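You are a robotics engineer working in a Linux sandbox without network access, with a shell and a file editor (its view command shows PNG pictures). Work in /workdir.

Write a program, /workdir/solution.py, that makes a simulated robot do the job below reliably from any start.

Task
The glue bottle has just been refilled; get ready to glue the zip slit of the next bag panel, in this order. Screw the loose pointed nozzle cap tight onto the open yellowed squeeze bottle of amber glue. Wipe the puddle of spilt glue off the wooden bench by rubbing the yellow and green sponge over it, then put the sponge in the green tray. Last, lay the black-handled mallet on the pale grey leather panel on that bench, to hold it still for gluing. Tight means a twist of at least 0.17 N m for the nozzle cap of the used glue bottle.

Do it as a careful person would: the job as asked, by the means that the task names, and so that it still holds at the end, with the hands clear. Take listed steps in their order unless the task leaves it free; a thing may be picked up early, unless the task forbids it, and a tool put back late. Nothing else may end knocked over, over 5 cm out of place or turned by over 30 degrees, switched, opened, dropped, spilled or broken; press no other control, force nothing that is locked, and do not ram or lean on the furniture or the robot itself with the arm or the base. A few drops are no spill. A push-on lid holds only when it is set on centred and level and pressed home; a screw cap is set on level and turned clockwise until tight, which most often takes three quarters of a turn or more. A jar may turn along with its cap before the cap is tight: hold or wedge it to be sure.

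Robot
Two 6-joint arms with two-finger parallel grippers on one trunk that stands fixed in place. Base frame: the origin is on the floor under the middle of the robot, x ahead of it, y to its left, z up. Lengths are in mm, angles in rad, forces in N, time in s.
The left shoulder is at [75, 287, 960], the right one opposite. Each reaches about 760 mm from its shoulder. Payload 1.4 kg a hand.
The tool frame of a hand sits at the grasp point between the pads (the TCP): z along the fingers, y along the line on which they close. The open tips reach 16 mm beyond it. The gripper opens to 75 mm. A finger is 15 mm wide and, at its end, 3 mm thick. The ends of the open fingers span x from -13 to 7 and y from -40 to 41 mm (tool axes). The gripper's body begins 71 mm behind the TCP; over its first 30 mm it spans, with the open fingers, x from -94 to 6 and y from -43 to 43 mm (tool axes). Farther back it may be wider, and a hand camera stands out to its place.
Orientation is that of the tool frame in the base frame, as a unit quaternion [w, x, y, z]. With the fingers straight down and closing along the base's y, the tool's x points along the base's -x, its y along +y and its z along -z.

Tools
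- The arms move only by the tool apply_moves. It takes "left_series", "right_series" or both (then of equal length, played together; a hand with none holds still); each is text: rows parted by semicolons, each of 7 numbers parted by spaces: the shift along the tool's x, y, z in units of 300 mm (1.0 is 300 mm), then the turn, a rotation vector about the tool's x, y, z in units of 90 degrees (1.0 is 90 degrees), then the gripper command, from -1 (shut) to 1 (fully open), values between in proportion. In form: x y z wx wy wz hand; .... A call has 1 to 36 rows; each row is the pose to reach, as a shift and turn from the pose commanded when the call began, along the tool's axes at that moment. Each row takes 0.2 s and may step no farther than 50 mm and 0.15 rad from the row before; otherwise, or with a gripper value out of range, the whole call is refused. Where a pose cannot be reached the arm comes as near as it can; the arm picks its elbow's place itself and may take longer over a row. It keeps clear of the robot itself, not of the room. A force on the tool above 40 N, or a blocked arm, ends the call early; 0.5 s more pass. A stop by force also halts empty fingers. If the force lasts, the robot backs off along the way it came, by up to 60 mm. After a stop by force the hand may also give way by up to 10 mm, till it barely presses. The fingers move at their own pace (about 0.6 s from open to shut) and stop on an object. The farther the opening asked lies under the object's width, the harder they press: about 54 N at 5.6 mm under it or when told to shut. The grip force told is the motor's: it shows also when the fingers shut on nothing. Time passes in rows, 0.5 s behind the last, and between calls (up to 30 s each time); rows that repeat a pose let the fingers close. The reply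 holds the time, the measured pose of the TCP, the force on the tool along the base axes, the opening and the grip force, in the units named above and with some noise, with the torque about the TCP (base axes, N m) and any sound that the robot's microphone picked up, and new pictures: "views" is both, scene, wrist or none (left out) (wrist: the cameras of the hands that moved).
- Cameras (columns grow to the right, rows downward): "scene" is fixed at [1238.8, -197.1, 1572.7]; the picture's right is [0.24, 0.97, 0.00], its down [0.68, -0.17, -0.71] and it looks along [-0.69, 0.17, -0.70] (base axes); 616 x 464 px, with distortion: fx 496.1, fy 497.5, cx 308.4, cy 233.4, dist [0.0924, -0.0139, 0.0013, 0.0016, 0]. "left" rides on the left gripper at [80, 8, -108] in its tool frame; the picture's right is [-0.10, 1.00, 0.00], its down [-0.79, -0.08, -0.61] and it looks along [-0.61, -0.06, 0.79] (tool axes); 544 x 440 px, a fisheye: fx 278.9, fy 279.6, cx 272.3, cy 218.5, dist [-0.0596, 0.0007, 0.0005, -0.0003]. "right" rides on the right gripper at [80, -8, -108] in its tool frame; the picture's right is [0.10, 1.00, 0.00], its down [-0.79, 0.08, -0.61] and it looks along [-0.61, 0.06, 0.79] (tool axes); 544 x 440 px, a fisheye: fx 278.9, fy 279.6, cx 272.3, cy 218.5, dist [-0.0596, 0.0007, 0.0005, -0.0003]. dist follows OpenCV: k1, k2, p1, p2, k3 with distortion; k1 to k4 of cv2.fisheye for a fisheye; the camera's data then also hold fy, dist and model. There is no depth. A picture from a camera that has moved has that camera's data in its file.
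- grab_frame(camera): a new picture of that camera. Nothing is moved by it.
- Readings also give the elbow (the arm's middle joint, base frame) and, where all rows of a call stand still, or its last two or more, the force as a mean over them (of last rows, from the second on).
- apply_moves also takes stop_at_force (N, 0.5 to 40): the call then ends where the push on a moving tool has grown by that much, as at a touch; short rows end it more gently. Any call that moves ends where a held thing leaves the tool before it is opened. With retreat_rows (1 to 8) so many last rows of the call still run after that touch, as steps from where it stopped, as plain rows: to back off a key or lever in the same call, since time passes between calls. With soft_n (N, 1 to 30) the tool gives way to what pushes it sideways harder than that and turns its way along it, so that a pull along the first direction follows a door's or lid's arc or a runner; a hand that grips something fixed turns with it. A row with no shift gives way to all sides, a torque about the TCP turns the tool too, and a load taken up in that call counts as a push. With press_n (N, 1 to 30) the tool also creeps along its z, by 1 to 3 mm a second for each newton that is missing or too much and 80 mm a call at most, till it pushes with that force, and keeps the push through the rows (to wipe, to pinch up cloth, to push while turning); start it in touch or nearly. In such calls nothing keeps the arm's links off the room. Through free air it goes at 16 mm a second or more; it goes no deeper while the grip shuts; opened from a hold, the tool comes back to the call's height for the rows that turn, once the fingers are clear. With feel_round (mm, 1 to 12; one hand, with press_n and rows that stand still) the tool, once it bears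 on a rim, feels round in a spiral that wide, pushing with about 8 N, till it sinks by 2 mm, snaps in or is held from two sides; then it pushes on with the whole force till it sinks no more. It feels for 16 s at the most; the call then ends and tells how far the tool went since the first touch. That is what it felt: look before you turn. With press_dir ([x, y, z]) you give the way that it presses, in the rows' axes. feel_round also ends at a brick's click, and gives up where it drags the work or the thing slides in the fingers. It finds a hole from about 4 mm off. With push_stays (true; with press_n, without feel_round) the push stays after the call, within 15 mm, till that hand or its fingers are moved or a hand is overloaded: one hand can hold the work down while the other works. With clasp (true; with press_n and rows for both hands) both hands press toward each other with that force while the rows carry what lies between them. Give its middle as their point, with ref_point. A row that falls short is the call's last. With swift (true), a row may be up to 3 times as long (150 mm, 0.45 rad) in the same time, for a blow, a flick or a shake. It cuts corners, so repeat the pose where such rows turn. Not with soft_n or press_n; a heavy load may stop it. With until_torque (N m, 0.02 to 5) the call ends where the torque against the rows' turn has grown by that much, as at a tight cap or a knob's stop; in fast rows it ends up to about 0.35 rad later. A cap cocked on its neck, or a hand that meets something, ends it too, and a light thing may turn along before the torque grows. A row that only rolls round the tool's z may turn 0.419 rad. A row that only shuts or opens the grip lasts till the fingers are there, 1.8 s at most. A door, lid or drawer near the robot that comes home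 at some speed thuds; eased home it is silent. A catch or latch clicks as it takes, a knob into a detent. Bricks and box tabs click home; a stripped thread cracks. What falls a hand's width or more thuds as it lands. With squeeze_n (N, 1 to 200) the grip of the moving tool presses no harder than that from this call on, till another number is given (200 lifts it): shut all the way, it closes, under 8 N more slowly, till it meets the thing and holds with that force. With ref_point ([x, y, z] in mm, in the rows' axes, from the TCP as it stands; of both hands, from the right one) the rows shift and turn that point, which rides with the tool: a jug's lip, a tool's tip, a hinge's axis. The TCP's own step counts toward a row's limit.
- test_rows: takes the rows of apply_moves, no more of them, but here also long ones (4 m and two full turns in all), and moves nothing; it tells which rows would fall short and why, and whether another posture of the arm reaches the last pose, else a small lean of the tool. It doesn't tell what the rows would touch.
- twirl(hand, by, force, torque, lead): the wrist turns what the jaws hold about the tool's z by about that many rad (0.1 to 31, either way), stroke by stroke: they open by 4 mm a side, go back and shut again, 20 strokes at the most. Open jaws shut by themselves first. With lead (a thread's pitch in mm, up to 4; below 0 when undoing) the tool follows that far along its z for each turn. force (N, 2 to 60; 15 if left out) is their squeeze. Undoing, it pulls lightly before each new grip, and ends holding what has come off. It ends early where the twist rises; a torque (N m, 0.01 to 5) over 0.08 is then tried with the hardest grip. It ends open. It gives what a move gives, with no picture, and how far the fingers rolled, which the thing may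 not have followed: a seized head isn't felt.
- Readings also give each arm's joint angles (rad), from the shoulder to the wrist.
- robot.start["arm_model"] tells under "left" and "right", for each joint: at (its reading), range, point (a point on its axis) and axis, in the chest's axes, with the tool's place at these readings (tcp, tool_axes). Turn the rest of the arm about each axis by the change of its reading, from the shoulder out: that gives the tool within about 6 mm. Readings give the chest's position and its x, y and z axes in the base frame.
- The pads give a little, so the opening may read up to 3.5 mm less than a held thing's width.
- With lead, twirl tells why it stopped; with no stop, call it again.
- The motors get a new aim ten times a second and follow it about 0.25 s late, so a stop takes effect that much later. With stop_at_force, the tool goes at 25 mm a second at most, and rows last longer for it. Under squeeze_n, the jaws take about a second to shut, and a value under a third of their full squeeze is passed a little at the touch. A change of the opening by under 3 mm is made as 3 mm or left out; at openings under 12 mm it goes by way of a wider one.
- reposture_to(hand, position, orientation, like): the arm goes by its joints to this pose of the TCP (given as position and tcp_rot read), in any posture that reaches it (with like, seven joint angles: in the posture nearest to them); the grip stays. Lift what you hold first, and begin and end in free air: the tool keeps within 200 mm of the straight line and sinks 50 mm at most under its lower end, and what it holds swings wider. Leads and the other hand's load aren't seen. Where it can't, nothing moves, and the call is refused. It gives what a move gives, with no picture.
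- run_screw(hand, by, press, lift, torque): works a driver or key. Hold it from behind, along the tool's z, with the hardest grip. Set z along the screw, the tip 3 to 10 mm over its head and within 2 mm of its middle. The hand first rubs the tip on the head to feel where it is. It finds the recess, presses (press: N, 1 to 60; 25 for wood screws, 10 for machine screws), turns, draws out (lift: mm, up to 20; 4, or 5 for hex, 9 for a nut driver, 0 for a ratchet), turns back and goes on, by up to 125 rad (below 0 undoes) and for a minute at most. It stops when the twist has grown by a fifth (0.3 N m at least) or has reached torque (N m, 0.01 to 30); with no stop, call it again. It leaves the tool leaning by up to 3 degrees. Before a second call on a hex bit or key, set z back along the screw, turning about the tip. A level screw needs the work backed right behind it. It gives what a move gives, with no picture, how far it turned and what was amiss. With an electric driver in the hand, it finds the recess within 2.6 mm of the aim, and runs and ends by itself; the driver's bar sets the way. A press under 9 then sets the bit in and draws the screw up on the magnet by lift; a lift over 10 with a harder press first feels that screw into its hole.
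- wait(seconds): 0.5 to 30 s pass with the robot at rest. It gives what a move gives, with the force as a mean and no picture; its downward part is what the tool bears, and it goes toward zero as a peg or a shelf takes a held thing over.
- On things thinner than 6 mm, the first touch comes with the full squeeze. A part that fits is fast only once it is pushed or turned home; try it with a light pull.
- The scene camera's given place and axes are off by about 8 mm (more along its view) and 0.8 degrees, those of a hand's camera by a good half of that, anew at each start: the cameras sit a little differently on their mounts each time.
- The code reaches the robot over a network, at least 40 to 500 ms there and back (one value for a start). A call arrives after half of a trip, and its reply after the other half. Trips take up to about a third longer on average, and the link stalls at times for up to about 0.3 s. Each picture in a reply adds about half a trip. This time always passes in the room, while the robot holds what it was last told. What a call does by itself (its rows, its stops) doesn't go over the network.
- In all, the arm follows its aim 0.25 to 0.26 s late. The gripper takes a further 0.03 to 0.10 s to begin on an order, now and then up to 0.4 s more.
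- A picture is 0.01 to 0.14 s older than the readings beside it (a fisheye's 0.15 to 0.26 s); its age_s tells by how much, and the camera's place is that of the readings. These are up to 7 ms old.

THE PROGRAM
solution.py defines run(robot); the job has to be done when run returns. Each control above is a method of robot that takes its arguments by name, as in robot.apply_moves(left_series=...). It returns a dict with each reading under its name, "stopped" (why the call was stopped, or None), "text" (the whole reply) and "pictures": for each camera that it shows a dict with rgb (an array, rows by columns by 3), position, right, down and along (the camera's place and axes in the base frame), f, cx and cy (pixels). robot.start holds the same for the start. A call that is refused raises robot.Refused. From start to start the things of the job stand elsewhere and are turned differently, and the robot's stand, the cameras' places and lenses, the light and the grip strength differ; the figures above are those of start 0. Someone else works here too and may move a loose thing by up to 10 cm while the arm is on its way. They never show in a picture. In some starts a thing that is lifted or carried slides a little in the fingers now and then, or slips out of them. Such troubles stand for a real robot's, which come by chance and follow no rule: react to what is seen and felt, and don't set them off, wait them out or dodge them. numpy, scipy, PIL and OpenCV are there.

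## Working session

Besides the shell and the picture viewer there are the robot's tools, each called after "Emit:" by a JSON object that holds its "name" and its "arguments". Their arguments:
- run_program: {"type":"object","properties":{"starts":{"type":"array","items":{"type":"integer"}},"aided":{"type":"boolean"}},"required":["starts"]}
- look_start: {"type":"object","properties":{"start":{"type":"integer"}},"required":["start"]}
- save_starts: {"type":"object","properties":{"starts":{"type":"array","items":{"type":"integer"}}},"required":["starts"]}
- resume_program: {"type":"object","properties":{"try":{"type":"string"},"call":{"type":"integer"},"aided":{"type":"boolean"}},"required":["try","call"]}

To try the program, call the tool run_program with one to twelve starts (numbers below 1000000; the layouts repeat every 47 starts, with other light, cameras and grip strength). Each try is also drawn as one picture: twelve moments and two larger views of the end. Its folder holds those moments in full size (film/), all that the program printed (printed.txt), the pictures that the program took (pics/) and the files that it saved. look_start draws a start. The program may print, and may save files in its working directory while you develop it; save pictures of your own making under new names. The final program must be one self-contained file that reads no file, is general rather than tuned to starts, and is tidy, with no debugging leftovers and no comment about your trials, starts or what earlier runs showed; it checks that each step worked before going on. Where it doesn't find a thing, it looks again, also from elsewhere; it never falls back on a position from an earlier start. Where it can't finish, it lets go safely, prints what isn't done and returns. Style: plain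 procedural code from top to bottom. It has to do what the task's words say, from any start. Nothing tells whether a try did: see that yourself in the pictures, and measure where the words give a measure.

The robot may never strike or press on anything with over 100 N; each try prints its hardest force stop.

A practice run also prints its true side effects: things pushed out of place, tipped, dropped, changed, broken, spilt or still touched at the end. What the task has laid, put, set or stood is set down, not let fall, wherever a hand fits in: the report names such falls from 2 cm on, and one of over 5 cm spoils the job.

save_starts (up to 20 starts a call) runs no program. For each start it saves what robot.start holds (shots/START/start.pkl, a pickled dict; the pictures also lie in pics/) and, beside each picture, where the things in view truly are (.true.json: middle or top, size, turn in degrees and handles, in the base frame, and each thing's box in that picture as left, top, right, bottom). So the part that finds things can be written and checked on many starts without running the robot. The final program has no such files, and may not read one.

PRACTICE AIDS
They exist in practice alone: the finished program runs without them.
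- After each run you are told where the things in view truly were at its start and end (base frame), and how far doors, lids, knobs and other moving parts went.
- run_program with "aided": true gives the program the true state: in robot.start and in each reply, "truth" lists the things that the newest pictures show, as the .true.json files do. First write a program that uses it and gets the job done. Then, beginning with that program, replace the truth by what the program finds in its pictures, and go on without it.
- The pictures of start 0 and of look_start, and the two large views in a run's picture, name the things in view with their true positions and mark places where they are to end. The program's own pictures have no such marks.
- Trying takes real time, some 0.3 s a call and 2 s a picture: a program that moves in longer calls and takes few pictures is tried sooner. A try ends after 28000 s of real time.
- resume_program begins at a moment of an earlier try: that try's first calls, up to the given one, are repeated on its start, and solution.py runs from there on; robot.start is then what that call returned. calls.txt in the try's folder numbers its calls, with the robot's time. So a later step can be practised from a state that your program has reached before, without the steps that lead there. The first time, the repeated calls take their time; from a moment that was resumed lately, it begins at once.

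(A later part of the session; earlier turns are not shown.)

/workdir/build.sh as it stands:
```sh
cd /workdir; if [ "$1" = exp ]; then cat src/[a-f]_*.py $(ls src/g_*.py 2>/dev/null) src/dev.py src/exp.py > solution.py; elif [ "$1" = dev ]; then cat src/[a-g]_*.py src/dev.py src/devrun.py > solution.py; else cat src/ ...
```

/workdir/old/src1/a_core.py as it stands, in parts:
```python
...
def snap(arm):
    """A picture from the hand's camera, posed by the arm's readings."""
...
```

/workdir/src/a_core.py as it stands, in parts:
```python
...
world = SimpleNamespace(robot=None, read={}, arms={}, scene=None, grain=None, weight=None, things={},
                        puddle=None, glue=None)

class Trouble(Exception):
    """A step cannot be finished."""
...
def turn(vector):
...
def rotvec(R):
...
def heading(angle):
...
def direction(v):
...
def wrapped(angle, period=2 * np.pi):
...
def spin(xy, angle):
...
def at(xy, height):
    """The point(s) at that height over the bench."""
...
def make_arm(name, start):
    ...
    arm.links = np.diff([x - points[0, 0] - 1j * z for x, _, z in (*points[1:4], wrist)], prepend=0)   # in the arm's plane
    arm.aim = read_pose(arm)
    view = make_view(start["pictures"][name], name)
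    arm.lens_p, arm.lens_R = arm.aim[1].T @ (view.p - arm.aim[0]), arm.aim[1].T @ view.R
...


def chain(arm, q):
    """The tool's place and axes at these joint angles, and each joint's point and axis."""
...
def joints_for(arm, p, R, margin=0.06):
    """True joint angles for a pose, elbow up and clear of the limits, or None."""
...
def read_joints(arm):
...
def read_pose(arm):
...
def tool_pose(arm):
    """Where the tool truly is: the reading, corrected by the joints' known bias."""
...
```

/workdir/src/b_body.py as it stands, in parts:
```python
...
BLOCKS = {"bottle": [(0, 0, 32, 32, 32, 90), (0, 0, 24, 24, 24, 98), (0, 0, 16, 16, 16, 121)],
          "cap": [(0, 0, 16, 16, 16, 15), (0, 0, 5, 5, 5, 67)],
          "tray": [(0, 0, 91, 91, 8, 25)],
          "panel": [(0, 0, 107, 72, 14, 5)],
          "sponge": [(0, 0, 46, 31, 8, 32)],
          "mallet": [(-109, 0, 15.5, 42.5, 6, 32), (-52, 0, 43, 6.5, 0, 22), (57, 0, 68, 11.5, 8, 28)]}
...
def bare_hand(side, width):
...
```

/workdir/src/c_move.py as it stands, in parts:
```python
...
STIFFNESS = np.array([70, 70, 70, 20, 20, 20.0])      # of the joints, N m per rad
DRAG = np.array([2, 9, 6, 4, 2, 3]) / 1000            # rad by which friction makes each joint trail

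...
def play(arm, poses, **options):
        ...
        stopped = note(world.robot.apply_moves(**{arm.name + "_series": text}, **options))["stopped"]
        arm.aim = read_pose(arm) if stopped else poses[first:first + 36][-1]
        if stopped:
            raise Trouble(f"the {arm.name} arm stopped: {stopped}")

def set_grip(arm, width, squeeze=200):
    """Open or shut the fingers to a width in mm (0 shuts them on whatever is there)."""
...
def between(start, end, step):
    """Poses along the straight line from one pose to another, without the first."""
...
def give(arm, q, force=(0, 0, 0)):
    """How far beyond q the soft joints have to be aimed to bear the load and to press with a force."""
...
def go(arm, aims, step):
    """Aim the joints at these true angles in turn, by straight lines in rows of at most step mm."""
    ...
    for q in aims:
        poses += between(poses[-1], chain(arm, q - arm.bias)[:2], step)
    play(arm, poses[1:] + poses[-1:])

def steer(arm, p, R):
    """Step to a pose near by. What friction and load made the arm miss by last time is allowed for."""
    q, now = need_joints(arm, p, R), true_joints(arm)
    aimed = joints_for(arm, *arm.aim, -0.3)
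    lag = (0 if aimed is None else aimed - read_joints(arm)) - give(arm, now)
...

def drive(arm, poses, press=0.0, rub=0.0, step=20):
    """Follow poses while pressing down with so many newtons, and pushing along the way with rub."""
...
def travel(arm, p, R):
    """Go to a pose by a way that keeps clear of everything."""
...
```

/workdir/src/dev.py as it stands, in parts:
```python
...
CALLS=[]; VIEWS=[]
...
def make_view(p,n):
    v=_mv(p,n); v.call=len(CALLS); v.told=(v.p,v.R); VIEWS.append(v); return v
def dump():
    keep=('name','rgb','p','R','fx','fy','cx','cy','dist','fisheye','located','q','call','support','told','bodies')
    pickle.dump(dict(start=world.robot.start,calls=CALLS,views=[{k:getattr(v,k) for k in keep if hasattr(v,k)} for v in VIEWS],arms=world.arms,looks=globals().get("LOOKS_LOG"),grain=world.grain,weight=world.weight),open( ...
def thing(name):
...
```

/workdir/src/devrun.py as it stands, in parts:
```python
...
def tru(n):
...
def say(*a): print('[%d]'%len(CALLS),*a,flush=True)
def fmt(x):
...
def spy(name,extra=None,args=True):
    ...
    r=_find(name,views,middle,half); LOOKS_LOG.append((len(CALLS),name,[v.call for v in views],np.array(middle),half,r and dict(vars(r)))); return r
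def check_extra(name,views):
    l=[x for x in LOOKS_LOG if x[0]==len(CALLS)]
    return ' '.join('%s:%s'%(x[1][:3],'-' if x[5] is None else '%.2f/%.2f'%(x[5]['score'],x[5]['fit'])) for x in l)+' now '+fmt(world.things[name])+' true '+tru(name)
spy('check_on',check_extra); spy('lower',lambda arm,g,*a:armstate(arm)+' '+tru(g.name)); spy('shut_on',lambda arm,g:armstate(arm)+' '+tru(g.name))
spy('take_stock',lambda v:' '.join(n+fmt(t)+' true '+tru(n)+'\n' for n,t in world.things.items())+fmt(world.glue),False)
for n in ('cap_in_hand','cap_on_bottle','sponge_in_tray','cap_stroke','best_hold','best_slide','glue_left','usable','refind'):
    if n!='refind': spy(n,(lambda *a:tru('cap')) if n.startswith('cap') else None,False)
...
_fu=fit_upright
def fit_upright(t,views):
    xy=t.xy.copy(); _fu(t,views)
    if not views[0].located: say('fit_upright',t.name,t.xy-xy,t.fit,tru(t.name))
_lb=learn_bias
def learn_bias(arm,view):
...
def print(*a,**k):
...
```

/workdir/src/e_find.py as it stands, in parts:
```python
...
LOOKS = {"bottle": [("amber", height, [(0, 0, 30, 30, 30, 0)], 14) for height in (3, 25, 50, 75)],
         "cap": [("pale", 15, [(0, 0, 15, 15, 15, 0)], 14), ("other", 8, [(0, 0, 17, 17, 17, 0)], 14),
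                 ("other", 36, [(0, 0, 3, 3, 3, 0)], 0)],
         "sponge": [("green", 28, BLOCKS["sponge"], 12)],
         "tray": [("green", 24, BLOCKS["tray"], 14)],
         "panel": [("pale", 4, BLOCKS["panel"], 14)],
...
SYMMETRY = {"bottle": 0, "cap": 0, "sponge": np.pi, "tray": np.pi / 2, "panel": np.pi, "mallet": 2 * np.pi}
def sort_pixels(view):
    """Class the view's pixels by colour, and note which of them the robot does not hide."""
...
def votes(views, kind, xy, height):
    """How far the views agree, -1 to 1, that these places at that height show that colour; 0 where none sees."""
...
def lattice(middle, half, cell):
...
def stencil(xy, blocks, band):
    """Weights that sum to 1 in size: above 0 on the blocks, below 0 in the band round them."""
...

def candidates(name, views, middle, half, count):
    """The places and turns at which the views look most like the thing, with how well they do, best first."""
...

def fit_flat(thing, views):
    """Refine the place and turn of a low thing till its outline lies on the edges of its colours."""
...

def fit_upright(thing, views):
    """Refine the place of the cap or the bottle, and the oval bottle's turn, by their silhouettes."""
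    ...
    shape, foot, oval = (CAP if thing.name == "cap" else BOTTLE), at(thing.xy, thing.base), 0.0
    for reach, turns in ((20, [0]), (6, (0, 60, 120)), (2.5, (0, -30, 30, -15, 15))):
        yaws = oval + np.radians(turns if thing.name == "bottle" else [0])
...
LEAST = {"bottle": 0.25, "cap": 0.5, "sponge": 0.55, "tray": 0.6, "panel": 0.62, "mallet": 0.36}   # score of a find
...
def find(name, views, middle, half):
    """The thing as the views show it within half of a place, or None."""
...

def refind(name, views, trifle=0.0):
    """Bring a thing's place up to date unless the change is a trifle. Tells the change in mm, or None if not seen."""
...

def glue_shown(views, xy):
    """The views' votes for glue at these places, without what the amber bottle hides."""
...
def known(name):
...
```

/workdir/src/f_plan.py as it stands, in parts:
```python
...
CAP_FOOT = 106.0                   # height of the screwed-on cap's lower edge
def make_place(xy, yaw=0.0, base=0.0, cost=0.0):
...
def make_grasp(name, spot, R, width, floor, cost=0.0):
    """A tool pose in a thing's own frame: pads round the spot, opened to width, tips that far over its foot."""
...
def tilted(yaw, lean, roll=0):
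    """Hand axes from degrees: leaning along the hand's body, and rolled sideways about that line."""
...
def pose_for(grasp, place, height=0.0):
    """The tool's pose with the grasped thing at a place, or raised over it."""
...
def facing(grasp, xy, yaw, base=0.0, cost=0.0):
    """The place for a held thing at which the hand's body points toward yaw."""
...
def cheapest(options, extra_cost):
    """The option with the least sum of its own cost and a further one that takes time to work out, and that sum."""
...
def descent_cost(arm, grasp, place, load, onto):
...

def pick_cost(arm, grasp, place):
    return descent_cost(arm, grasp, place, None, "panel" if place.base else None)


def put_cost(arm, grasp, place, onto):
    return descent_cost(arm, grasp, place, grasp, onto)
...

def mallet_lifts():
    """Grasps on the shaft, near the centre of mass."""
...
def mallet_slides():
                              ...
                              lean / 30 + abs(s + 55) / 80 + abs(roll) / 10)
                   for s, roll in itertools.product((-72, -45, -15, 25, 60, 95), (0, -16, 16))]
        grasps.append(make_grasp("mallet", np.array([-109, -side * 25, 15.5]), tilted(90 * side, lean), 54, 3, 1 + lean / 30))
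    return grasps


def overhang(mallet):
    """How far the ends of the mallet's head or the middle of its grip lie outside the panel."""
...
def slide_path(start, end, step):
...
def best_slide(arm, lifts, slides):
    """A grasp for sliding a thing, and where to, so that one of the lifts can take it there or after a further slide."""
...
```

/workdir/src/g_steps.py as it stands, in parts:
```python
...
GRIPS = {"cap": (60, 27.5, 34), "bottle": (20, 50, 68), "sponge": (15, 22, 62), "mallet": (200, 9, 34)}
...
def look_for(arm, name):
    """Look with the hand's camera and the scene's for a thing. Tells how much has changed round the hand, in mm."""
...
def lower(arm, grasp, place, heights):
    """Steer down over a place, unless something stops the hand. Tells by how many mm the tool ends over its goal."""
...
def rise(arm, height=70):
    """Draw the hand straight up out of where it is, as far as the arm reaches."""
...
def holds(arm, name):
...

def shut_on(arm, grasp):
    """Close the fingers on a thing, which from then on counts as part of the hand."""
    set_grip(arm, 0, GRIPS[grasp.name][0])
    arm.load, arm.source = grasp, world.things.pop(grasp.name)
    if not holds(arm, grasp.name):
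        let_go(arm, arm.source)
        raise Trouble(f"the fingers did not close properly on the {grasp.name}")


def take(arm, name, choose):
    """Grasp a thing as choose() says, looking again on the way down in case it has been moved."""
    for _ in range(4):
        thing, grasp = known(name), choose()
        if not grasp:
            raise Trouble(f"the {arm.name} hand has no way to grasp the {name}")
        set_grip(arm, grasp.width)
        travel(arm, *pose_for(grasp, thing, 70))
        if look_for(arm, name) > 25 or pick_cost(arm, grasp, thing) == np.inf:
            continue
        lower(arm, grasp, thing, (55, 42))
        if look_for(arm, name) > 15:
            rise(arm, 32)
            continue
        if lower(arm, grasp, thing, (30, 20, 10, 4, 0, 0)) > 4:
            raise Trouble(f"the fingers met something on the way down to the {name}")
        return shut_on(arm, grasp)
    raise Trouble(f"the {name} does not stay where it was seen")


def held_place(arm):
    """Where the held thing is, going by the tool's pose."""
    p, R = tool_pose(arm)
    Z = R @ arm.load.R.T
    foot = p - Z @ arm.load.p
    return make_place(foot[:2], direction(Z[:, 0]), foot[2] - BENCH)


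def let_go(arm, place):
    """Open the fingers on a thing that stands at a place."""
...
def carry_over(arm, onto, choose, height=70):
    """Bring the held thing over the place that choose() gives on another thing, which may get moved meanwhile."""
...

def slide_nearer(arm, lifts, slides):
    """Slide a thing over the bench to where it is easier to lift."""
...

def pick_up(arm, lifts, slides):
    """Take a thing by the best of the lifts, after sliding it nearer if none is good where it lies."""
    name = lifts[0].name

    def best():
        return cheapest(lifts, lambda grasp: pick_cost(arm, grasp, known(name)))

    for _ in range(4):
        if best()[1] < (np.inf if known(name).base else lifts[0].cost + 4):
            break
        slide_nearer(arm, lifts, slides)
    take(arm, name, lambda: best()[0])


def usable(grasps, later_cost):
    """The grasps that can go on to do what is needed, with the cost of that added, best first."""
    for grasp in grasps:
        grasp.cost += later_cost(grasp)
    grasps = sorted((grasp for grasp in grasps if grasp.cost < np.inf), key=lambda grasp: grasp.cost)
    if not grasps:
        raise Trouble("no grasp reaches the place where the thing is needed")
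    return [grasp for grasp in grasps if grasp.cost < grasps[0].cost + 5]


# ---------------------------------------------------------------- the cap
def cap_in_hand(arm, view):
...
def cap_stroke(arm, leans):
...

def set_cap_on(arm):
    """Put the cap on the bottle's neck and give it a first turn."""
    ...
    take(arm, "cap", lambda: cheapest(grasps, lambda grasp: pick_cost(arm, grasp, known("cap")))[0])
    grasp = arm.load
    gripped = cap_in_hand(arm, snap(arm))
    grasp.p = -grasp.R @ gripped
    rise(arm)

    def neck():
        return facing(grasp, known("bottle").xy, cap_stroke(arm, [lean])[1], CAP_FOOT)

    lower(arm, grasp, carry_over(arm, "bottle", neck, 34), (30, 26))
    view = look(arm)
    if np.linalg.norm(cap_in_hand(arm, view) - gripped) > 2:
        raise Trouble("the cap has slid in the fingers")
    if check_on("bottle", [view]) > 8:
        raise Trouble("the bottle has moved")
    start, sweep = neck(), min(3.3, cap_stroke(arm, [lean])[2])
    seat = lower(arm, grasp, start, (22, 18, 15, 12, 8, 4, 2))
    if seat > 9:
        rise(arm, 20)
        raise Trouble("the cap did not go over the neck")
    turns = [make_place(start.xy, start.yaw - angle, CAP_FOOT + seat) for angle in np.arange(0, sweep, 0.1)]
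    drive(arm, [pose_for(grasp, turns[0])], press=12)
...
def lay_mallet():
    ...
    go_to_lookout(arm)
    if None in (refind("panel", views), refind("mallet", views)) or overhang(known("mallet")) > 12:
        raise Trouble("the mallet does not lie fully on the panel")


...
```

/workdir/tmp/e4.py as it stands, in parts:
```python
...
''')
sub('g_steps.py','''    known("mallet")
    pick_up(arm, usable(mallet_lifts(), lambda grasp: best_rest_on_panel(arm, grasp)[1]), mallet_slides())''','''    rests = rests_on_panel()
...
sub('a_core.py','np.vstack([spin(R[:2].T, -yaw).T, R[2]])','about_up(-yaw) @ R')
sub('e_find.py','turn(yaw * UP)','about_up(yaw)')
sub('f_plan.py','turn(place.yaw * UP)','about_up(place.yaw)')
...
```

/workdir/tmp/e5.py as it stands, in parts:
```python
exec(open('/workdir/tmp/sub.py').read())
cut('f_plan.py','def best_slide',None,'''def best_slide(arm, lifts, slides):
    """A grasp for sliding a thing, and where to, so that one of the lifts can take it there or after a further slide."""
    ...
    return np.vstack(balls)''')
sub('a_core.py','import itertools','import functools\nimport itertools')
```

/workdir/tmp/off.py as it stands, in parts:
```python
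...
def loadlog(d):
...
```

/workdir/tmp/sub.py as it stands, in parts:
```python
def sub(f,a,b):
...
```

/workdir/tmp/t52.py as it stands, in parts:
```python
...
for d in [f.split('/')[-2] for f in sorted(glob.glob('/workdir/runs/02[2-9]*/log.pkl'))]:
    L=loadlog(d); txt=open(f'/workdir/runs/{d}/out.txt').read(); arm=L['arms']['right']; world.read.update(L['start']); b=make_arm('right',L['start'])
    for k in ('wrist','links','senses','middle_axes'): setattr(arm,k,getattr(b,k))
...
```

```bash
cd /workdir && sed -i "s/L=loadlog(d); txt=open(f'\/workdir\/runs\/{d}\/out.txt').read();/L=loadlog(d); txt=''.join(open(f).read() for f in glob.glob(f'\/workdir\/runs\/{d}\/out.txt'));/" tmp/t52.py && python tmp/t52.py
```

```text
023_start3 28 geo [-0.4  0.  20.3] fit0 [-1.   0.4] 0.63 fit1 [-2.5  0.2] 0.55 | err geo [ 0.2 -0.7  0.7] fit0 [ 1.2 -0.3  0.7] fit1 [ 2.8 -0.5  0.7] old [ 0.8 -0.4  1.1] tilt 0.1 0
024_start3 28 geo [-0.2  0.  19.4] fit0 [-1.2  0.5] 0.61 fit1 [-1.3  0.4] 0.60 | err geo [-2.8 -0.1  2.3] fit0 [-1.6  0.4  2.4] fit1 [-1.5  0.3  2.4] old [-1.1  0.5  1.9] tilt 0.4 1
025_start10 83 geo [-0.1  0.  19.1] fit0 [-1.6  0.3] 0.68 fit1 [-1.2  0.2] 0.62 | err geo [-1.1  0.3  0.3] fit0 [0.6 0.6 0.3] fit1 [0.2 0.6 0.3] old [ 1.4  0.6 -0.5] tilt 0.6 1
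025_start27 28 geo [ 2.3  0.  20.5] fit0 [-0.8  0.2] 0.51 fit1 [-1.3  0.4] 0.51 | err geo [-0.7 -0.7  0.3] fit0 [ 0.1 -0.4  0.3] fit1 [ 0.6 -0.3  0.3] old [ 0.  -0.3  0.5] tilt 0.5 0
025_start4 28 geo [ 3.1  0.  19.9] fit0 [-3.5  0.2] 0.67 fit1 [-3.7  0.3] 0.61 | err geo [-2.4 -0.2 -1. ] fit0 [ 1.2  0.  -1. ] fit1 [ 1.4  0.  -1. ] old [ 0.6 -0.1 -0.1] tilt 0.8 0
026_start49 28 geo [-0.1  0.  19.1] fit0 [-0.2 -0. ] 0.65 fit1 [-0.6  0. ] 0.62 | err geo [ 0.1 -0.2  0.1] fit0 [ 0.3 -0.2  0.1] fit1 [ 0.7 -0.2  0.1] old [ 1.  -0.1 -0.6] tilt 0.5 1
026_start52 28 geo [-0.5  0.  19.3] fit0 [-0.1  0.2] 0.70 fit1 [-1.   0.4] 0.69 | err geo [-0.6 -0.2  0.7] fit0 [-0.5  0.1  0.7] fit1 [0.4 0.2 0.7] old [0.2 0.1 0.1] tilt 0.4 0
026_start52 81 geo [-0.9  0.  19.4] fit0 [-1.   0.4] 0.70 fit1 [-0.6  0.4] 0.70 | err geo [-0.8 -0.2  0.6] fit0 [0.2 0.1 0.6] fit1 [-0.2  0.1  0.6] old [ 0.8  0.2 -0.1] tilt 0.2 1
026_start52 134 geo [ 3.3  0.  19.9] fit0 [-4.7  0.5] 0.62 fit1 [-4.4  0.5] 0.63 | err geo [-2.  -0.9 -1.7] fit0 [ 2.9 -0.4 -1.8] fit1 [ 2.5 -0.4 -1.8] old [ 2.  -0.5 -0.8] tilt 0.9 1
026_start52 187 geo [ 1.1  0.  20.4] fit0 [-2.1  0.4] 0.69 fit1 [-2.2  0.4] 0.69 | err geo [-1.4 -0.5  0.1] fit0 [ 0.7 -0.1  0.1] fit1 [ 0.8 -0.1  0.1] old [ 0.  -0.1  1. ] tilt 0.2 0
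026_start52 240 geo [-2.3  0.  19.2] fit0 [-1.3  0.4] 0.67 fit1 [-1.7  0.4] 0.66 | err geo [-0.9 -0.9 -0.1] fit0 [ 0.5 -0.6 -0.1] fit1 [ 0.9 -0.6 -0.1] old [ 1.6 -0.5 -1.2] tilt 0.6 1
026_start57 28 geo [-3.   0.  18.6] fit0 [-0.5  0.3] 0.67 fit1 [0.  0.1] 0.61 | err geo [-0.9 -0.1  1.2] fit0 [-0.4  0.1  1.2] fit1 [-0.9  0.   1.2] old [ 1.6  0.2 -0.7] tilt 0.3 2
026_start57 89 geo [-3.7  0.  20. ] fit0 [-0.6  0.1] 0.68 fit1 [1.3 0.1] 0.62 | err geo [ 2.7 -0.2 -0. ] fit0 [ 3.3 -0.  -0. ] fit1 [ 1.3 -0.  -0. ] old [ 3.9  0.  -0.7] tilt 0.7 2
026_start57 150 geo [-2.1  0.  19.4] fit0 [-1.5  0.1] 0.70 fit1 [-1.3  0.2] 0.65 | err geo [-0.3  0.3  0.7] fit0 [1.2 0.4 0.7] fit1 [1.1 0.6 0.7] old [ 2.1  0.5 -0.2] tilt 0.2 0
```

```bash
cd /workdir && cat > tmp/e6.py <<'E'
exec(open('/workdir/tmp/sub.py').read())
# steering
sub('c_move.py','DRAG = np.array([2, 9, 6, 4, 2, 3]) / 1000            #','DRAG = np.array([2, 11, 5, 3.5, 3.5, 4]) / 1000       #')
sub('c_move.py','''        arm.aim = read_pose(arm) if stopped else poses[first:first + 36][-1]
        if stopped:
''','''        arm.aim = poses[first:first + 36][-1]
        if stopped:
            arm.aim, arm.aimed, arm.trail = read_pose(arm), read_joints(arm), np.zeros(6)
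''')
sub('c_move.py','''        poses += between(poses[-1], chain(arm, q - arm.bias)[:2], step)
''','''        arm.aimed, arm.trail = q - arm.bias, np.clip(arm.trail + q - arm.bias - arm.aimed, -DRAG, DRAG)
        poses += between(poses[-1], chain(arm, arm.aimed)[:2], step)
''')
cut('c_move.py','''    aimed = joints_for(arm, *arm.aim, -0.3)''','def drive','''    missed = arm.aimed - read_joints(arm) - arm.trail - give(arm, now)
    trail = np.where(np.abs(q - now) > 0.0008, np.sign(q - now) * DRAG, arm.trail)
    go(arm, [q + trail + 0.75 * missed + give(arm, q)], 15)


''')
sub('a_core.py','''    arm.aim = read_pose(arm)
    view''','''    arm.aim, arm.aimed, arm.trail = read_pose(arm), read_joints(arm), np.zeros(6)
    view''')
# tracking
cut('e_find.py','def candidates','def fit_flat','''def judged(name, views, xy, yaw):
    """A thing supposed at a place, with how much of it the views see and how well they bear it out."""
    size = max(np.hypot(abs(b[0]) + b[2], b[3]) for b in BLOCKS[name]) + 16
    own = lattice(0, size, 2.0)
    score, seen = 0, 0
    for kind, height, blocks, band in LOOKS[name]:
        weights = stencil(own, blocks, band) / len(LOOKS[name])
        spots = xy + spin(own[weights != 0], yaw)
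        score += votes(views, kind, spots, height) @ weights[weights != 0]
        seen += votes(views, "any", spots, height) @ np.abs(weights[weights != 0])
    return SimpleNamespace(name=name, xy=np.array(xy, float), yaw=yaw, base=0.0, fit=1.0, seen=seen,
                           score=score / (0.3 + 0.7 * seen))


def candidates(name, views, middle, half, count):
    """The places and turns at which the views look most like the thing, best first."""
    size = max(np.hypot(abs(b[0]) + b[2], b[3]) for b in BLOCKS[name]) + 16
    cell = 2.0 if size < 70 else 4.0
    xy, own = lattice(middle, half + size, cell), lattice(0, size, cell)
    layers = [votes(views, kind, xy, height) for kind, height, _, _ in LOOKS[name]]
    yaws = np.arange(0, SYMMETRY[name] + 1e-3, 14 / size)
    scores = np.array([sum(cv2.filter2D(layer, -1, stencil(spin(own, -yaw), *look[2:]), borderType=cv2.BORDER_CONSTANT)
                           for layer, look in zip(layers, LOOKS[name])) for yaw in yaws])
    best = np.where((np.abs(xy - middle) <= half).all(-1), scores.max(0), -np.inf)
    found = []
    for _ in range(count):
        i, j = np.unravel_index(best.argmax(), best.shape)
        found.append(judged(name, views, xy[i, j], yaws[scores[:, i, j].argmax()]))
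        best[np.linalg.norm(xy - xy[i, j], axis=-1) < 30] = -np.inf
    return found


''')
sub('e_find.py','def fit_upright(thing, views):','def fit_upright(thing, views, doubt=20):')
sub('e_find.py','for reach, turns in ((20, [0]), (6, (0, 60, 120)), (2.5, (0, -30, 30, -15, 15))):','for reach, turns in ((doubt, [0]), (min(doubt, 6), (0, 60, 120)), (2.5, (0, -30, 30, -15, 15))):')
cut('e_find.py','def refind','def glue_shown','''def in_place(thing, views):
    """The thing judged where it was last seen, and whether the views show it there."""
    same = judged(thing.name, views, thing.xy, thing.yaw)
    if SYMMETRY[thing.name]:
        return same, same.score > LEAST[thing.name]
    fit_upright(same, views, 3)
    return same, same.fit > 0.55 and same.score > LEAST[thing.name] - 0.15


def move_to(thing, new):
    """Give a thing a new place. Tells the change in mm."""
    twist = wrapped(new.yaw - thing.yaw, SYMMETRY[thing.name] or 2 * np.pi)
    change = np.linalg.norm(new.xy - thing.xy) + 60 * abs(twist)
    thing.xy, thing.yaw = new.xy, thing.yaw + twist
    if thing.name == "bottle" and capped():
        world.things["cap"].xy = new.xy
    return change


def refind(name, views):
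    """Bring a thing's place up to date. Tells the change in mm."""
    thing = known(name)
    same, there = in_place(thing, views)
    new = find(name, views, thing.xy, 130)
    if there and (not new or new.score + 2 * new.fit < same.score + 2 * same.fit + 0.1):
        new = same
    if not new:
        raise Trouble(f"the {name} is not where it was")
    return move_to(thing, new)


def capped():
    return "cap" in world.things and world.things["cap"].base > 50


def check_on(name, views):
    """Find a thing again, and any other that has plainly been moved. Tells the largest change in mm."""
    changes = [refind(name, views)]
    for thing in world.things.values():
        if thing.name != name and (thing.name != "cap" or not capped()):
            same, there = in_place(thing, views)
            new = None if there or same.seen < 0.6 else find(thing.name, views, thing.xy, 130)
            if new and new.seen > 0.6 and new.score + new.fit > same.score + same.fit + 0.3:
                changes.append(move_to(thing, new))
    return max(changes)


''')
# mallet grasps
cut('f_plan.py','def mallet_lifts','def overhang','''def shaft_grasps(spots, leans, rolls):
    """Grasps on the mallet's shaft or grip that keep the fingers off its head; the nearer its centre of mass the better."""
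    grasps = []
    for s, yaw, lean, roll in itertools.product(spots, (0, 180), leans, rolls):
        grasp = make_grasp("mallet", np.array([s, 0, 14.5]), tilted(yaw, lean, roll), 44, 3, lean / 30 + abs(roll) / 10)
        grasp.off_centre = abs(s + 52)
        balls = bare_hand(1, 44)
        x, _, z = (balls[:, :3] @ grasp.R.T + grasp.p).T
        if (np.hypot(x + 109, z - 15.5) - balls[:, 3]).min() > 15.5 + 1.5:
            grasps.append(grasp)
    return grasps


def mallet_lifts():
    grasps = shaft_grasps((-35, -52, -60, -64, -68), (12, 20, 28, 35, 41, 46, 50, 53), [0])
    for grasp in grasps:
        grasp.cost += grasp.off_centre / 12
    return grasps


def mallet_slides():
    """Grasps that will do for sliding the mallet: anywhere along it, or on either half of its head."""
    leans = (10, 20, 28, 36, 43, 50, 53)
    grasps = shaft_grasps((-72, -63, -55, -45, -15, 25, 60, 95), leans, (0, -16, 16))
    for grasp in grasps:
        grasp.cost += grasp.off_centre / 80
    return grasps + [make_grasp("mallet", np.array([-109, -side * 25, 15.5]), tilted(90 * side, lean), 54, 3, 1 + lean / 30)
                     for side, lean in itertools.product((-1, 1), leans)]


''')
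sub('f_plan.py','''def shaft_grasps(spots, leans, rolls):
    """Grasps on the mallet's shaft or grip that keep the fingers off its head; the nearer its centre of mass the better."""''','''def shaft_grasps(spots, leans, rolls, leeway):
    """Grasps along the mallet that keep the fingers off its head; each leeway mm from its centre of mass costs 1."""''')
sub('f_plan.py','''44, 3, lean / 30 + abs(roll) / 10)
        grasp.off_centre = abs(s + 52)
''','''44, 3,
                           lean / 30 + abs(roll) / 10 + abs(s + 52) / leeway)
''')
sub('f_plan.py','''    grasps = shaft_grasps((-35, -52, -60, -64, -68), (12, 20, 28, 35, 41, 46, 50, 53), [0])
    for grasp in grasps:
        grasp.cost += grasp.off_centre / 12
    return grasps
''','''    return shaft_grasps((-35, -52, -60, -64, -68), (12, 20, 28, 35, 41, 46, 50, 53), [0], 12)
''')
sub('f_plan.py','''(0, -16, 16))
    for grasp in grasps:
        grasp.cost += grasp.off_centre / 80
''','''(0, -16, 16), 80)
''')
sub('f_plan.py','''def pick_cost(arm, grasp, place):
    return descent_cost(arm, grasp, place, None, "panel" if place.base else None)
''','''def pick_cost(arm, grasp, place):
    """What it costs to take a thing at a place; a grasp that has failed before costs more."""
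    failures = sum(old.name == grasp.name and np.allclose(old.R, grasp.R, atol=0.05) for old in world.failed)
    return 2 * failures + descent_cost(arm, grasp, place, None, "panel" if place.base else None)
''')
sub('a_core.py','puddle=None, glue=None)','puddle=None, glue=None, failed=[])')
cut('g_steps.py','def shut_on','def held_place','''def shut_on(arm, grasp):
    """Close the fingers on a thing, which from then on counts as part of the hand, held as the hand really stands."""
    set_grip(arm, 0, GRIPS[grasp.name][0])
    thing, (p, R) = world.things.pop(grasp.name), tool_pose(arm)
    foot, tilt = (at(thing.xy, thing.base) - p) @ R, rotvec(pose_for(grasp, thing)[1].T @ R)[1]
    foot[1] = -grasp.p @ grasp.R[:, 1]
    arm.load, arm.source = copy.copy(grasp), thing
    arm.load.R = grasp.R @ turn([0, tilt, 0])
    arm.load.p = -arm.load.R @ foot
    if not holds(arm, grasp.name):
        let_go(arm, thing)
        world.failed.append(grasp)
        raise Trouble(f"the fingers did not close properly on the {grasp.name}")


def take(arm, name, choose):
    """Grasp a thing as choose() says, looking again on the way down in case it has been moved."""
    for _ in range(4):
        thing, grasp = known(name), choose()
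        if not grasp:
            raise Trouble(f"the {arm.name} hand has no way to grasp the {name}")
        set_grip(arm, grasp.width)
        travel(arm, *pose_for(grasp, thing, 70))
        if look_for(arm, name) > 25 or pick_cost(arm, grasp, thing) == np.inf:
            continue
        lower(arm, grasp, thing, (55, 42))
        if look_for(arm, name) > 15:
            rise(arm, 32)
            continue
        if lower(arm, grasp, thing, (30, 20, 10, 4, 0, 0)) > (4 if name == "cap" else 6):
            world.failed.append(grasp)
            raise Trouble(f"the fingers met something on the way down to the {name}")
        return shut_on(arm, grasp)
    raise Trouble(f"the {name} does not stay where it was seen")


''')
cut('g_steps.py','def slide_nearer','def usable','''def pick_up(arm, lifts, slides):
    """Take a thing by the best of the lifts, after sliding it over the bench if none is good where it lies."""
    name, plan = lifts[0].name, SimpleNamespace(end=None)

    def choose():
        grasp, cost = cheapest(lifts, lambda grasp: pick_cost(arm, grasp, known(name)))
        plan.end = None if cost < lifts[0].cost + 4 or known(name).base else best_slide(arm, lifts, slides)
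        return plan.end.grasp if plan.end else grasp

    for _ in range(5):
        take(arm, name, choose)
        if not plan.end:
            return
        grasp = plan.end.grasp
        drive(arm, [pose_for(grasp, place) for place in slide_path(arm.source, plan.end, 12)], step=12)
        steer(arm, *pose_for(grasp, plan.end))
        now = held_place(arm)
        let_go(arm, make_place(now.xy, now.yaw))
        rise(arm)
        look_for(arm, name)
    raise Trouble(f"the {name} could not be slid to where it can be lifted")


''')
cut('g_steps.py','''    grasp = arm.load
    gripped''','''    turns = [make_place(start''','''    grasp = arm.load
    gripped = cap_in_hand(arm, snap(arm))
    grasp.p = (grasp.p - grasp.R @ gripped) / 2
    rise(arm)

    def neck():
        return facing(grasp, known("bottle").xy, cap_stroke(arm, [lean])[1], CAP_FOOT)

    lower(arm, grasp, carry_over(arm, "bottle", neck, 34), (30, 26))
    view = look(arm)
    if np.linalg.norm(cap_in_hand(arm, view) - gripped) > 2.5:
        raise Trouble("the cap has slid in the fingers")
    if refind("bottle", [view]) > 8:
        raise Trouble("the bottle has moved")
    start, sweep = neck(), min(3.3, cap_stroke(arm, [lean])[2])
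    seat = find_neck(arm, start)
''')
sub('g_steps.py','def set_cap_on(arm):','''def find_neck(arm, place):
    """Lower the held cap over the bottle's neck, trying a little aside if it lands on the rim. Tells how high it sits."""
    middle = place.xy
    for aside in ((0, 0), (-2, 0), (2, 0), (0, 2), (0, -2), (-4, 0), (4, 0)):
        place.xy = middle + spin(aside, direction(-tool_pose(arm)[1][:, 0]))
        seat = lower(arm, arm.load, place, (22, 18, 15, 12, 8, 4, 2))
        if seat < 9:
            return seat
        drive(arm, [pose_for(arm.load, place, 22)])
    raise Trouble("the cap did not go over the neck")


def set_cap_on(arm):''')
sub('g_steps.py','''    if None in (refind("panel", views), refind("mallet", views)) or overhang(known("mallet")) > 12:''','''    refind("panel", views)
    refind("mallet", views)
    if overhang(known("mallet")) > 12:''')
# dev
sub('dev.py','''VIEWS.append(v); return v''','''VIEWS.append(v)
    if len(VIEWS)>20:
        for k in ('kinds','red','yellow','light','colour','free','wood'): vars(VIEWS[-12]).pop(k,None)
    return v''')
cut('devrun.py','def check_extra','spy(\'check_on\'','''_ip=in_place; IP=[]
def in_place(t,views):
    r=_ip(t,views); IP.append((len(CALLS),t.name,r[0].score,r[0].fit,r[0].seen,r[1])); return r
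def check_extra(name,views):
    l=[x for x in LOOKS_LOG if x[0]==len(CALLS)]
    return ' '.join('%s%s%.2f%s'%(x[1][:3],'=' if x[5] else '!',x[2],'/%.2f'%x[3] if x[3]!=1 else '') for x in IP if x[0]==len(CALLS))+' | '+' '.join('%s:%s'%(x[1][:3],'-' if x[5] is None else '%.2f/%.2f'%(x[5]['score'],x[5]['fit'])) for x in l)+' now '+fmt(world.things[name])+' true '+tru(name)
''')
sub('devrun.py','''def fit_upright(t,views):
    xy=t.xy.copy(); _fu(t,views)
    if not views[0].located: say('fit_upright',t.name,t.xy-xy,t.fit,tru(t.name))
''','')
sub('devrun.py',"'sponge_in_tray','cap_stroke',","'sponge_in_tray','find_neck',")
E
python tmp/e6.py && sh build.sh dev && cat > tmp/t53.py <<'E'
exec(open('/workdir/tmp/off.py').read())
# replay every logged check with the new tracker: unmoved things must stay, displaced priors must be recovered
import re,time
rng=np.random.default_rng(1); bad=0;n=0; R={}
for d in sys.argv[1:]:
    L=loadlog(d); world.read.update(L['start'])
    for nm,arm in L['arms'].items():
        b=make_arm(nm,L['start'])
        for k in ('wrist','links','senses','middle_axes'): setattr(arm,k,getattr(b,k))
    world.arms=L['arms']; txt=open(f'/workdir/runs/{d}/out.txt').read(); seen={}
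    for m in re.finditer(r'\[(\d+)\] check_on (\w+) ',txt):
        c,name=int(m.group(1)),m.group(2); seen[name]=seen.get(name,0)+1
        if seen[name]>4: continue
        l=[x for x in L['looks'] if x[0]==c]; vs=[sort_pixels(copy.copy(L['by'][k])) for k in l[0][2]]
        last={}
        for x in L['looks']:
            if x[0]<c and x[5] and np.ndim(x[4]): last[x[1]]=x[5]
        T={x[1]:SimpleNamespace(name=x[1],xy=x[3].astype(float),yaw=last[x[1]]['yaw'],base=0.0) for x in l}
        if any(np.linalg.norm(T[k].xy-last[k]['xy'])>12 for k in T): continue
        world.things=copy.deepcopy(T); t0=time.time()
        try: ch='%.1f'%check_on(name,vs)
        except Trouble as e: ch=str(e)
        out=[d,c,name,len(vs),ch,'%.1fs'%(time.time()-t0),' '.join('%s%s%.2f/%.2f'%(k[:3],'=' if r[1] else '!',r[0].score,r[0].fit if r[0].fit<1 else r[0].seen) for k in T for r in [in_place(T[k],vs)])]
        res=[]
        for far in (8,20,80):
            world.things=copy.deepcopy(T); t=world.things[name]; t.xy=t.xy+far*heading(rng.uniform(0,7))
            try: refind(name,vs); res.append('%.0f'%np.linalg.norm(t.xy-T[name].xy))
            except Trouble: res.append('T')
        print(*out,'|',*res,flush=True)
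E
python tmp/t53.py 026_start49 026_start52 026_start57 025_start10 025_start2 025_start27 025_start4 024_start3
```

```text
026_start49 16 cap 2 0.5 0.8s bot=0.44/0.72 cap=0.70/0.72 tra=0.77/0.93 pan=0.89/0.93 spo=0.93/0.90 mal=0.56/0.86 | 1 1 1
026_start49 20 cap 2 0.3 0.8s bot=0.39/0.73 cap=0.80/0.72 tra=0.77/0.93 pan=0.89/0.92 spo=0.93/0.90 mal=0.56/0.86 | 0 0 0
026_start49 33 bottle 2 0.3 1.5s bot=0.40/0.71 tra=0.77/0.93 pan=0.90/0.92 spo=0.93/0.90 mal=0.63/0.91 | 0 0 0
026_start49 36 bottle 1 0.2 0.6s bot=0.42/0.68 tra!0.00/0.00 pan=0.62/0.41 spo!-0.01/0.01 mal=0.70/0.82 | 0 0 0
026_start49 56 bottle 2 0.6 1.1s bot=0.34/0.74 tra=0.77/0.93 pan=0.90/0.92 spo=0.93/0.90 mal=0.48/0.88 | 1 1 1
026_start49 156 sponge 2 0.0 0.6s bot=0.37/0.77 tra=0.80/0.95 pan=0.89/0.93 spo=0.89/0.95 mal=0.54/0.86 | 1 1 1
026_start49 160 sponge 2 0.0 0.6s bot=0.38/0.76 tra=0.78/0.95 pan=0.88/0.92 spo=0.86/0.95 mal=0.55/0.86 | 1 1 1
026_start49 202 tray 2 0.0 0.6s bot=0.42/0.79 tra=0.77/0.93 pan=0.89/0.92 mal=0.58/0.85 | 3 2 3
026_start49 219 mallet 2 0.0 0.9s bot=0.42/0.66 tra=0.80/0.93 pan=0.87/0.92 mal=0.52/0.90 | 8 6 6
026_start49 242 mallet 2 0.0 0.9s bot=0.42/0.65 tra=0.74/0.93 pan=0.87/0.92 mal=0.51/0.90 | 6 6 6
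026_start49 265 mallet 2 0.0 0.9s bot=0.42/0.65 tra=0.74/0.93 pan=0.86/0.92 mal=0.50/0.90 | 8 6 6
026_start49 288 mallet 2 0.0 0.8s bot=0.42/0.65 tra=0.74/0.93 pan=0.87/0.92 mal=0.50/0.90 | 7 7 7
026_start52 16 cap 2 0.4 0.8s bot=0.32/0.76 cap=0.87/0.77 tra=0.70/0.94 pan=0.89/0.94 spo=0.76/0.89 mal=0.54/0.89 | 1 1 1
026_start52 20 cap 2 0.1 0.9s bot=0.33/0.71 cap=0.86/0.77 tra=0.71/0.94 pan=0.87/0.94 spo=0.75/0.89 mal=0.54/0.89 | 0 0 0
026_start52 33 bottle 2 0.7 1.2s bot=0.39/0.71 tra=0.68/0.95 pan=0.91/0.95 spo=0.74/0.91 mal=0.56/0.88 | 1 1 1
026_start52 36 bottle 1 0.3 0.7s bot=0.45/0.69 tra=0.62/0.79 pan=0.82/0.71 spo=0.58/0.40 mal!0.00/0.00 | 0 0 0
026_start52 69 cap 2 0.5 0.8s bot=0.33/0.76 tra=0.71/0.94 pan=0.89/0.94 spo=0.76/0.89 mal=0.56/0.89 cap=0.86/0.76 | 0 1 0
026_start52 73 cap 2 0.3 0.8s bot=0.33/0.73 tra=0.71/0.94 pan=0.87/0.93 spo=0.76/0.89 mal=0.54/0.88 cap=0.85/0.76 | 0 0 0
026_start52 86 bottle 2 0.7 1.1s bot=0.39/0.70 tra=0.68/0.95 pan=0.91/0.95 spo=0.74/0.91 mal=0.56/0.88 | 1 1 1
026_start52 89 bottle 1 0.2 0.6s bot=0.44/0.69 tra=0.63/0.79 pan=0.83/0.73 spo=0.57/0.37 mal!0.00/0.00 | 1 0 0
026_start57 16 cap 2 0.0 0.9s bot=0.37/0.72 cap=0.89/0.76 tra!0.57/0.78 pan=0.89/0.91 spo=0.85/0.81 mal=0.68/0.88 | 0 0 0
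026_start57 20 cap 2 0.3 0.9s bot=0.34/0.72 cap=0.87/0.74 tra!0.57/0.78 pan=0.88/0.90 spo=0.85/0.81 mal=0.68/0.88 | 0 0 0
026_start57 33 bottle 2 0.7 1.7s bot=0.31/0.67 tra!0.56/0.80 pan=0.87/0.90 spo=0.84/0.83 mal=0.67/0.92 | 1 1 1
026_start57 36 bottle 1 0.3 0.6s bot=0.28/0.68 tra!0.22/0.16 pan!0.38/0.35 spo!0.18/0.09 mal=0.64/0.87 | 0 0 1
026_start57 77 cap 2 0.3 0.9s bot=0.37/0.73 tra!0.57/0.78 pan=0.89/0.91 spo=0.85/0.81 mal=0.67/0.88 cap=0.89/0.76 | 0 0 0
026_start57 81 cap 2 0.3 0.8s bot=0.35/0.73 tra!0.57/0.78 pan=0.88/0.91 spo=0.85/0.81 mal=0.68/0.88 cap=0.87/0.74 | 0 0 0
026_start57 94 bottle 2 0.6 1.7s bot=0.29/0.69 tra!0.55/0.80 pan=0.87/0.90 spo=0.84/0.82 mal=0.67/0.92 | 1 1 0
026_start57 97 bottle 1 0.4 0.7s bot=0.27/0.68 tra!0.25/0.17 pan!0.52/0.33 spo!0.19/0.11 mal=0.64/0.88 | 1 1 0
026_start57 277 sponge 2 0.0 0.4s bot=0.38/0.77 tra=0.65/0.84 pan=0.89/0.90 spo=0.89/0.94 mal=0.68/0.88 | 1 1 1
026_start57 281 sponge 2 0.0 0.5s bot=0.38/0.78 tra=0.64/0.79 pan=0.88/0.89 spo=0.78/0.93 mal=0.68/0.88 | 2 2 2
026_start57 323 tray 2 0.0 0.5s bot=0.38/0.78 tra=0.75/0.89 pan=0.87/0.90 mal=0.67/0.88 | 2 2 2
026_start57 340 mallet 2 0.0 0.6s bot!0.03/0.00 tra!0.47/0.78 pan=0.88/0.90 mal=0.65/0.91 | 8 2 2
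026_start57 344 mallet 2 0.0 0.7s bot!0.00/0.00 tra!0.47/0.78 pan=0.87/0.89 mal=0.61/0.90 | 8 1 1
026_start57 372 mallet 2 0.0 0.6s bot!0.02/0.00 tra!0.49/0.78 pan=0.87/0.90 mal=0.63/0.91 | 3 3 3
026_start57 376 mallet 2 0.0 0.6s bot!0.00/0.00 tra!0.49/0.78 pan=0.87/0.89 mal=0.59/0.90 | 1 1 1
025_start10 16 cap 2 0.4 0.9s bot=0.36/0.75 cap=0.86/0.73 spo=0.84/0.85 tra=0.69/0.87 pan=0.90/0.92 mal=0.65/0.87 | 1 0 1
025_start10 67 cap 2 0.4 0.8s bot=0.34/0.76 spo=0.85/0.85 tra=0.69/0.87 pan=0.90/0.92 mal=0.64/0.87 cap=0.86/0.72 | 0 0 0
025_start2 16 cap 2 0.4 0.8s bot=0.43/0.68 cap=0.88/0.77 spo=0.93/0.90 tra=0.71/0.91 pan=0.90/0.94 mal=0.67/0.90 | 0 0 0
025_start2 20 cap 2 0.3 0.9s bot=0.38/0.72 cap=0.85/0.74 spo=0.93/0.90 tra=0.71/0.91 pan=0.90/0.93 mal=0.67/0.89 | 0 0 0
025_start2 59 cap 2 0.4 0.8s bot=0.43/0.71 spo=0.93/0.90 tra=0.71/0.91 pan=0.90/0.94 mal=0.67/0.90 cap=0.88/0.77 | 0 0 0
025_start2 63 cap 2 0.4 0.8s bot=0.38/0.71 spo=0.93/0.90 tra=0.71/0.91 pan=0.90/0.93 mal=0.67/0.90 cap=0.86/0.76 | 1 1 1
025_start27 16 cap 2 0.9 0.8s bot=0.39/0.79 cap=0.81/0.73 spo=0.92/0.91 tra=0.83/0.93 pan=0.90/0.93 mal=0.48/0.87 | 1 1 1
025_start27 20 cap 2 0.4 0.8s bot=0.38/0.77 cap=0.82/0.71 spo=0.92/0.91 tra=0.83/0.93 pan=0.89/0.93 mal=0.49/0.86 | 0 0 0
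025_start27 33 bottle 2 0.2 1.2s bot=0.38/0.71 spo=0.72/0.92 tra=0.80/0.94 pan=0.89/0.93 mal=0.63/0.80 | 0 0 0
025_start27 56 bottle 2 0.6 1.7s bot=0.34/0.73 spo=0.92/0.91 tra=0.61/0.95 pan=0.90/0.92 mal=0.51/0.84 | 1 1 1
025_start27 92 bottle 2 0.9 1.6s bot=0.34/0.71 spo=0.92/0.91 tra=0.61/0.95 pan=0.91/0.92 mal=0.49/0.84 | 1 1 1
025_start27 331 sponge 2 0.0 0.6s bot=0.34/0.70 spo=0.92/0.95 tra=0.85/0.94 pan=0.89/0.93 mal=0.58/0.81 | 1 1 1
025_start27 335 sponge 2 0.0 0.5s bot=0.34/0.73 spo=0.87/0.95 tra=0.84/0.93 pan=0.88/0.93 mal=0.60/0.81 | 0 0 0
025_start27 375 tray 2 0.0 0.5s bot=0.35/0.75 tra=0.82/0.95 pan=0.88/0.93 mal=0.62/0.80 | 4 4 4
025_start27 389 mallet 2 0.0 0.9s bot=0.36/0.69 tra=0.89/0.92 pan=0.86/0.92 mal=0.47/0.92 | 1 1 1
025_start27 393 mallet 2 0.0 0.9s bot=0.35/0.73 tra=0.89/0.92 pan=0.87/0.92 mal=0.41/0.91 | 1 1 1
025_start27 406 mallet 2 29.4 0.9s bot=0.37/0.66 tra=0.89/0.93 pan=0.85/0.92 mal!0.14/0.91 | 6 6 6
025_start27 410 mallet 2 27.0 2.7s bot!0.28/0.21 tra=0.88/0.93 pan=0.89/0.92 mal!0.11/0.90 | 3 3 3
025_start27 426 panel 2 0.0 0.4s bot=0.28/0.69 tra=0.83/0.93 pan=0.88/0.95 | 1 1 1
025_start4 16 cap 2 0.7 0.8s bot=0.28/0.78 cap=0.88/0.75 spo=0.90/0.88 tra=0.66/0.85 pan=0.90/0.93 mal=0.58/0.90 | 1 1 1
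025_start4 20 cap 2 0.2 0.8s bot=0.26/0.80 cap=0.85/0.75 spo=0.90/0.88 tra=0.66/0.85 pan=0.90/0.93 mal=0.59/0.90 | 0 0 0
025_start4 32 bottle 2 1.4 1.6s bot=0.39/0.74 spo=0.87/0.92 tra=0.61/0.88 pan=0.92/0.94 mal=0.61/0.89 | 1 1 1
025_start4 55 bottle 2 0.7 1.3s bot=0.39/0.75 spo=0.91/0.88 tra=0.66/0.85 pan=0.91/0.93 mal=0.55/0.90 | 1 1 1
025_start4 253 sponge 2 0.0 0.4s bot=0.26/0.80 tra!0.56/0.89 pan=0.90/0.93 mal=0.61/0.89 spo=0.91/0.95 | 1 1 1
025_start4 257 sponge 2 0.0 0.4s bot=0.26/0.59 tra!0.51/0.86 pan=0.90/0.93 mal=0.61/0.89 spo=0.87/0.92 | 0 0 0
025_start4 270 sponge 2 44.1 0.3s bot=0.26/0.80 tra=0.64/0.85 pan=0.92/0.94 mal=0.61/0.89 spo!0.55/0.95 | 1 1 1
025_start4 274 sponge 2 43.6 0.4s bot=0.26/0.80 tra=0.61/0.90 pan=0.91/0.94 mal=0.62/0.89 spo!0.54/0.95 | 0 0 0
025_start4 320 tray 2 0.0 0.5s bot=0.26/0.80 tra=0.74/0.90 pan=0.90/0.92 mal=0.61/0.89 | 8 2 2
025_start4 334 mallet 2 0.0 0.8s bot=0.25/0.56 tra!0.56/0.85 pan=0.89/0.92 mal=0.59/0.92 | 8 3 3
025_start4 338 mallet 2 0.0 0.9s bot=0.25/0.60 tra!0.57/0.85 pan=0.88/0.91 mal=0.47/0.92 | 1 21 21
025_start4 349 panel 2 0.0 0.4s bot=0.17/0.78 tra!0.52/0.85 pan=0.83/0.89 | 1 1 1
024_start3 16 cap 2 0.7 0.8s bot=0.41/0.72 cap=0.88/0.76 spo=0.88/0.82 tra!0.47/0.77 pan=0.87/0.91 mal=0.58/0.89 | 1 1 1
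024_start3 20 cap 2 0.2 0.9s bot=0.38/0.73 cap=0.86/0.75 spo=0.88/0.82 tra!0.48/0.77 pan=0.85/0.91 mal=0.58/0.89 | 0 0 0
024_start3 32 bottle 2 0.5 1.3s bot=0.34/0.76 spo=0.84/0.89 tra!0.53/0.83 pan=0.89/0.93 mal=0.62/0.88 | 1 0 0
024_start3 55 bottle 2 0.1 2.0s bot=0.41/0.73 spo=0.88/0.82 tra!0.47/0.77 pan=0.88/0.90 mal=0.56/0.90 | 0 0 0
024_start3 255 sponge 2 0.0 0.5s bot=0.39/0.71 spo=0.88/0.95 tra=0.63/0.85 pan=0.89/0.91 mal=0.61/0.89 | 0 0 0
024_start3 259 sponge 2 0.0 0.6s bot=0.36/0.72 spo=0.84/0.94 tra!0.58/0.81 pan=0.88/0.91 mal=0.61/0.89 | 2 2 2
024_start3 301 tray 2 0.0 0.5s bot=0.36/0.74 tra=0.74/0.90 pan=0.87/0.91 mal=0.60/0.89 | 8 1 1
024_start3 315 mallet 2 0.0 0.6s bot!0.02/0.00 tra!0.35/0.79 pan=0.86/0.91 mal=0.60/0.92 | 8 2 1
024_start3 319 mallet 2 0.0 0.6s bot!0.00/0.00 tra!0.36/0.78 pan=0.85/0.90 mal=0.54/0.92 | 3 3 3
024_start3 330 panel 2 0.0 0.5s bot=0.27/0.74 tra!0.30/0.81 pan=0.85/0.87 | 1 1 1
```

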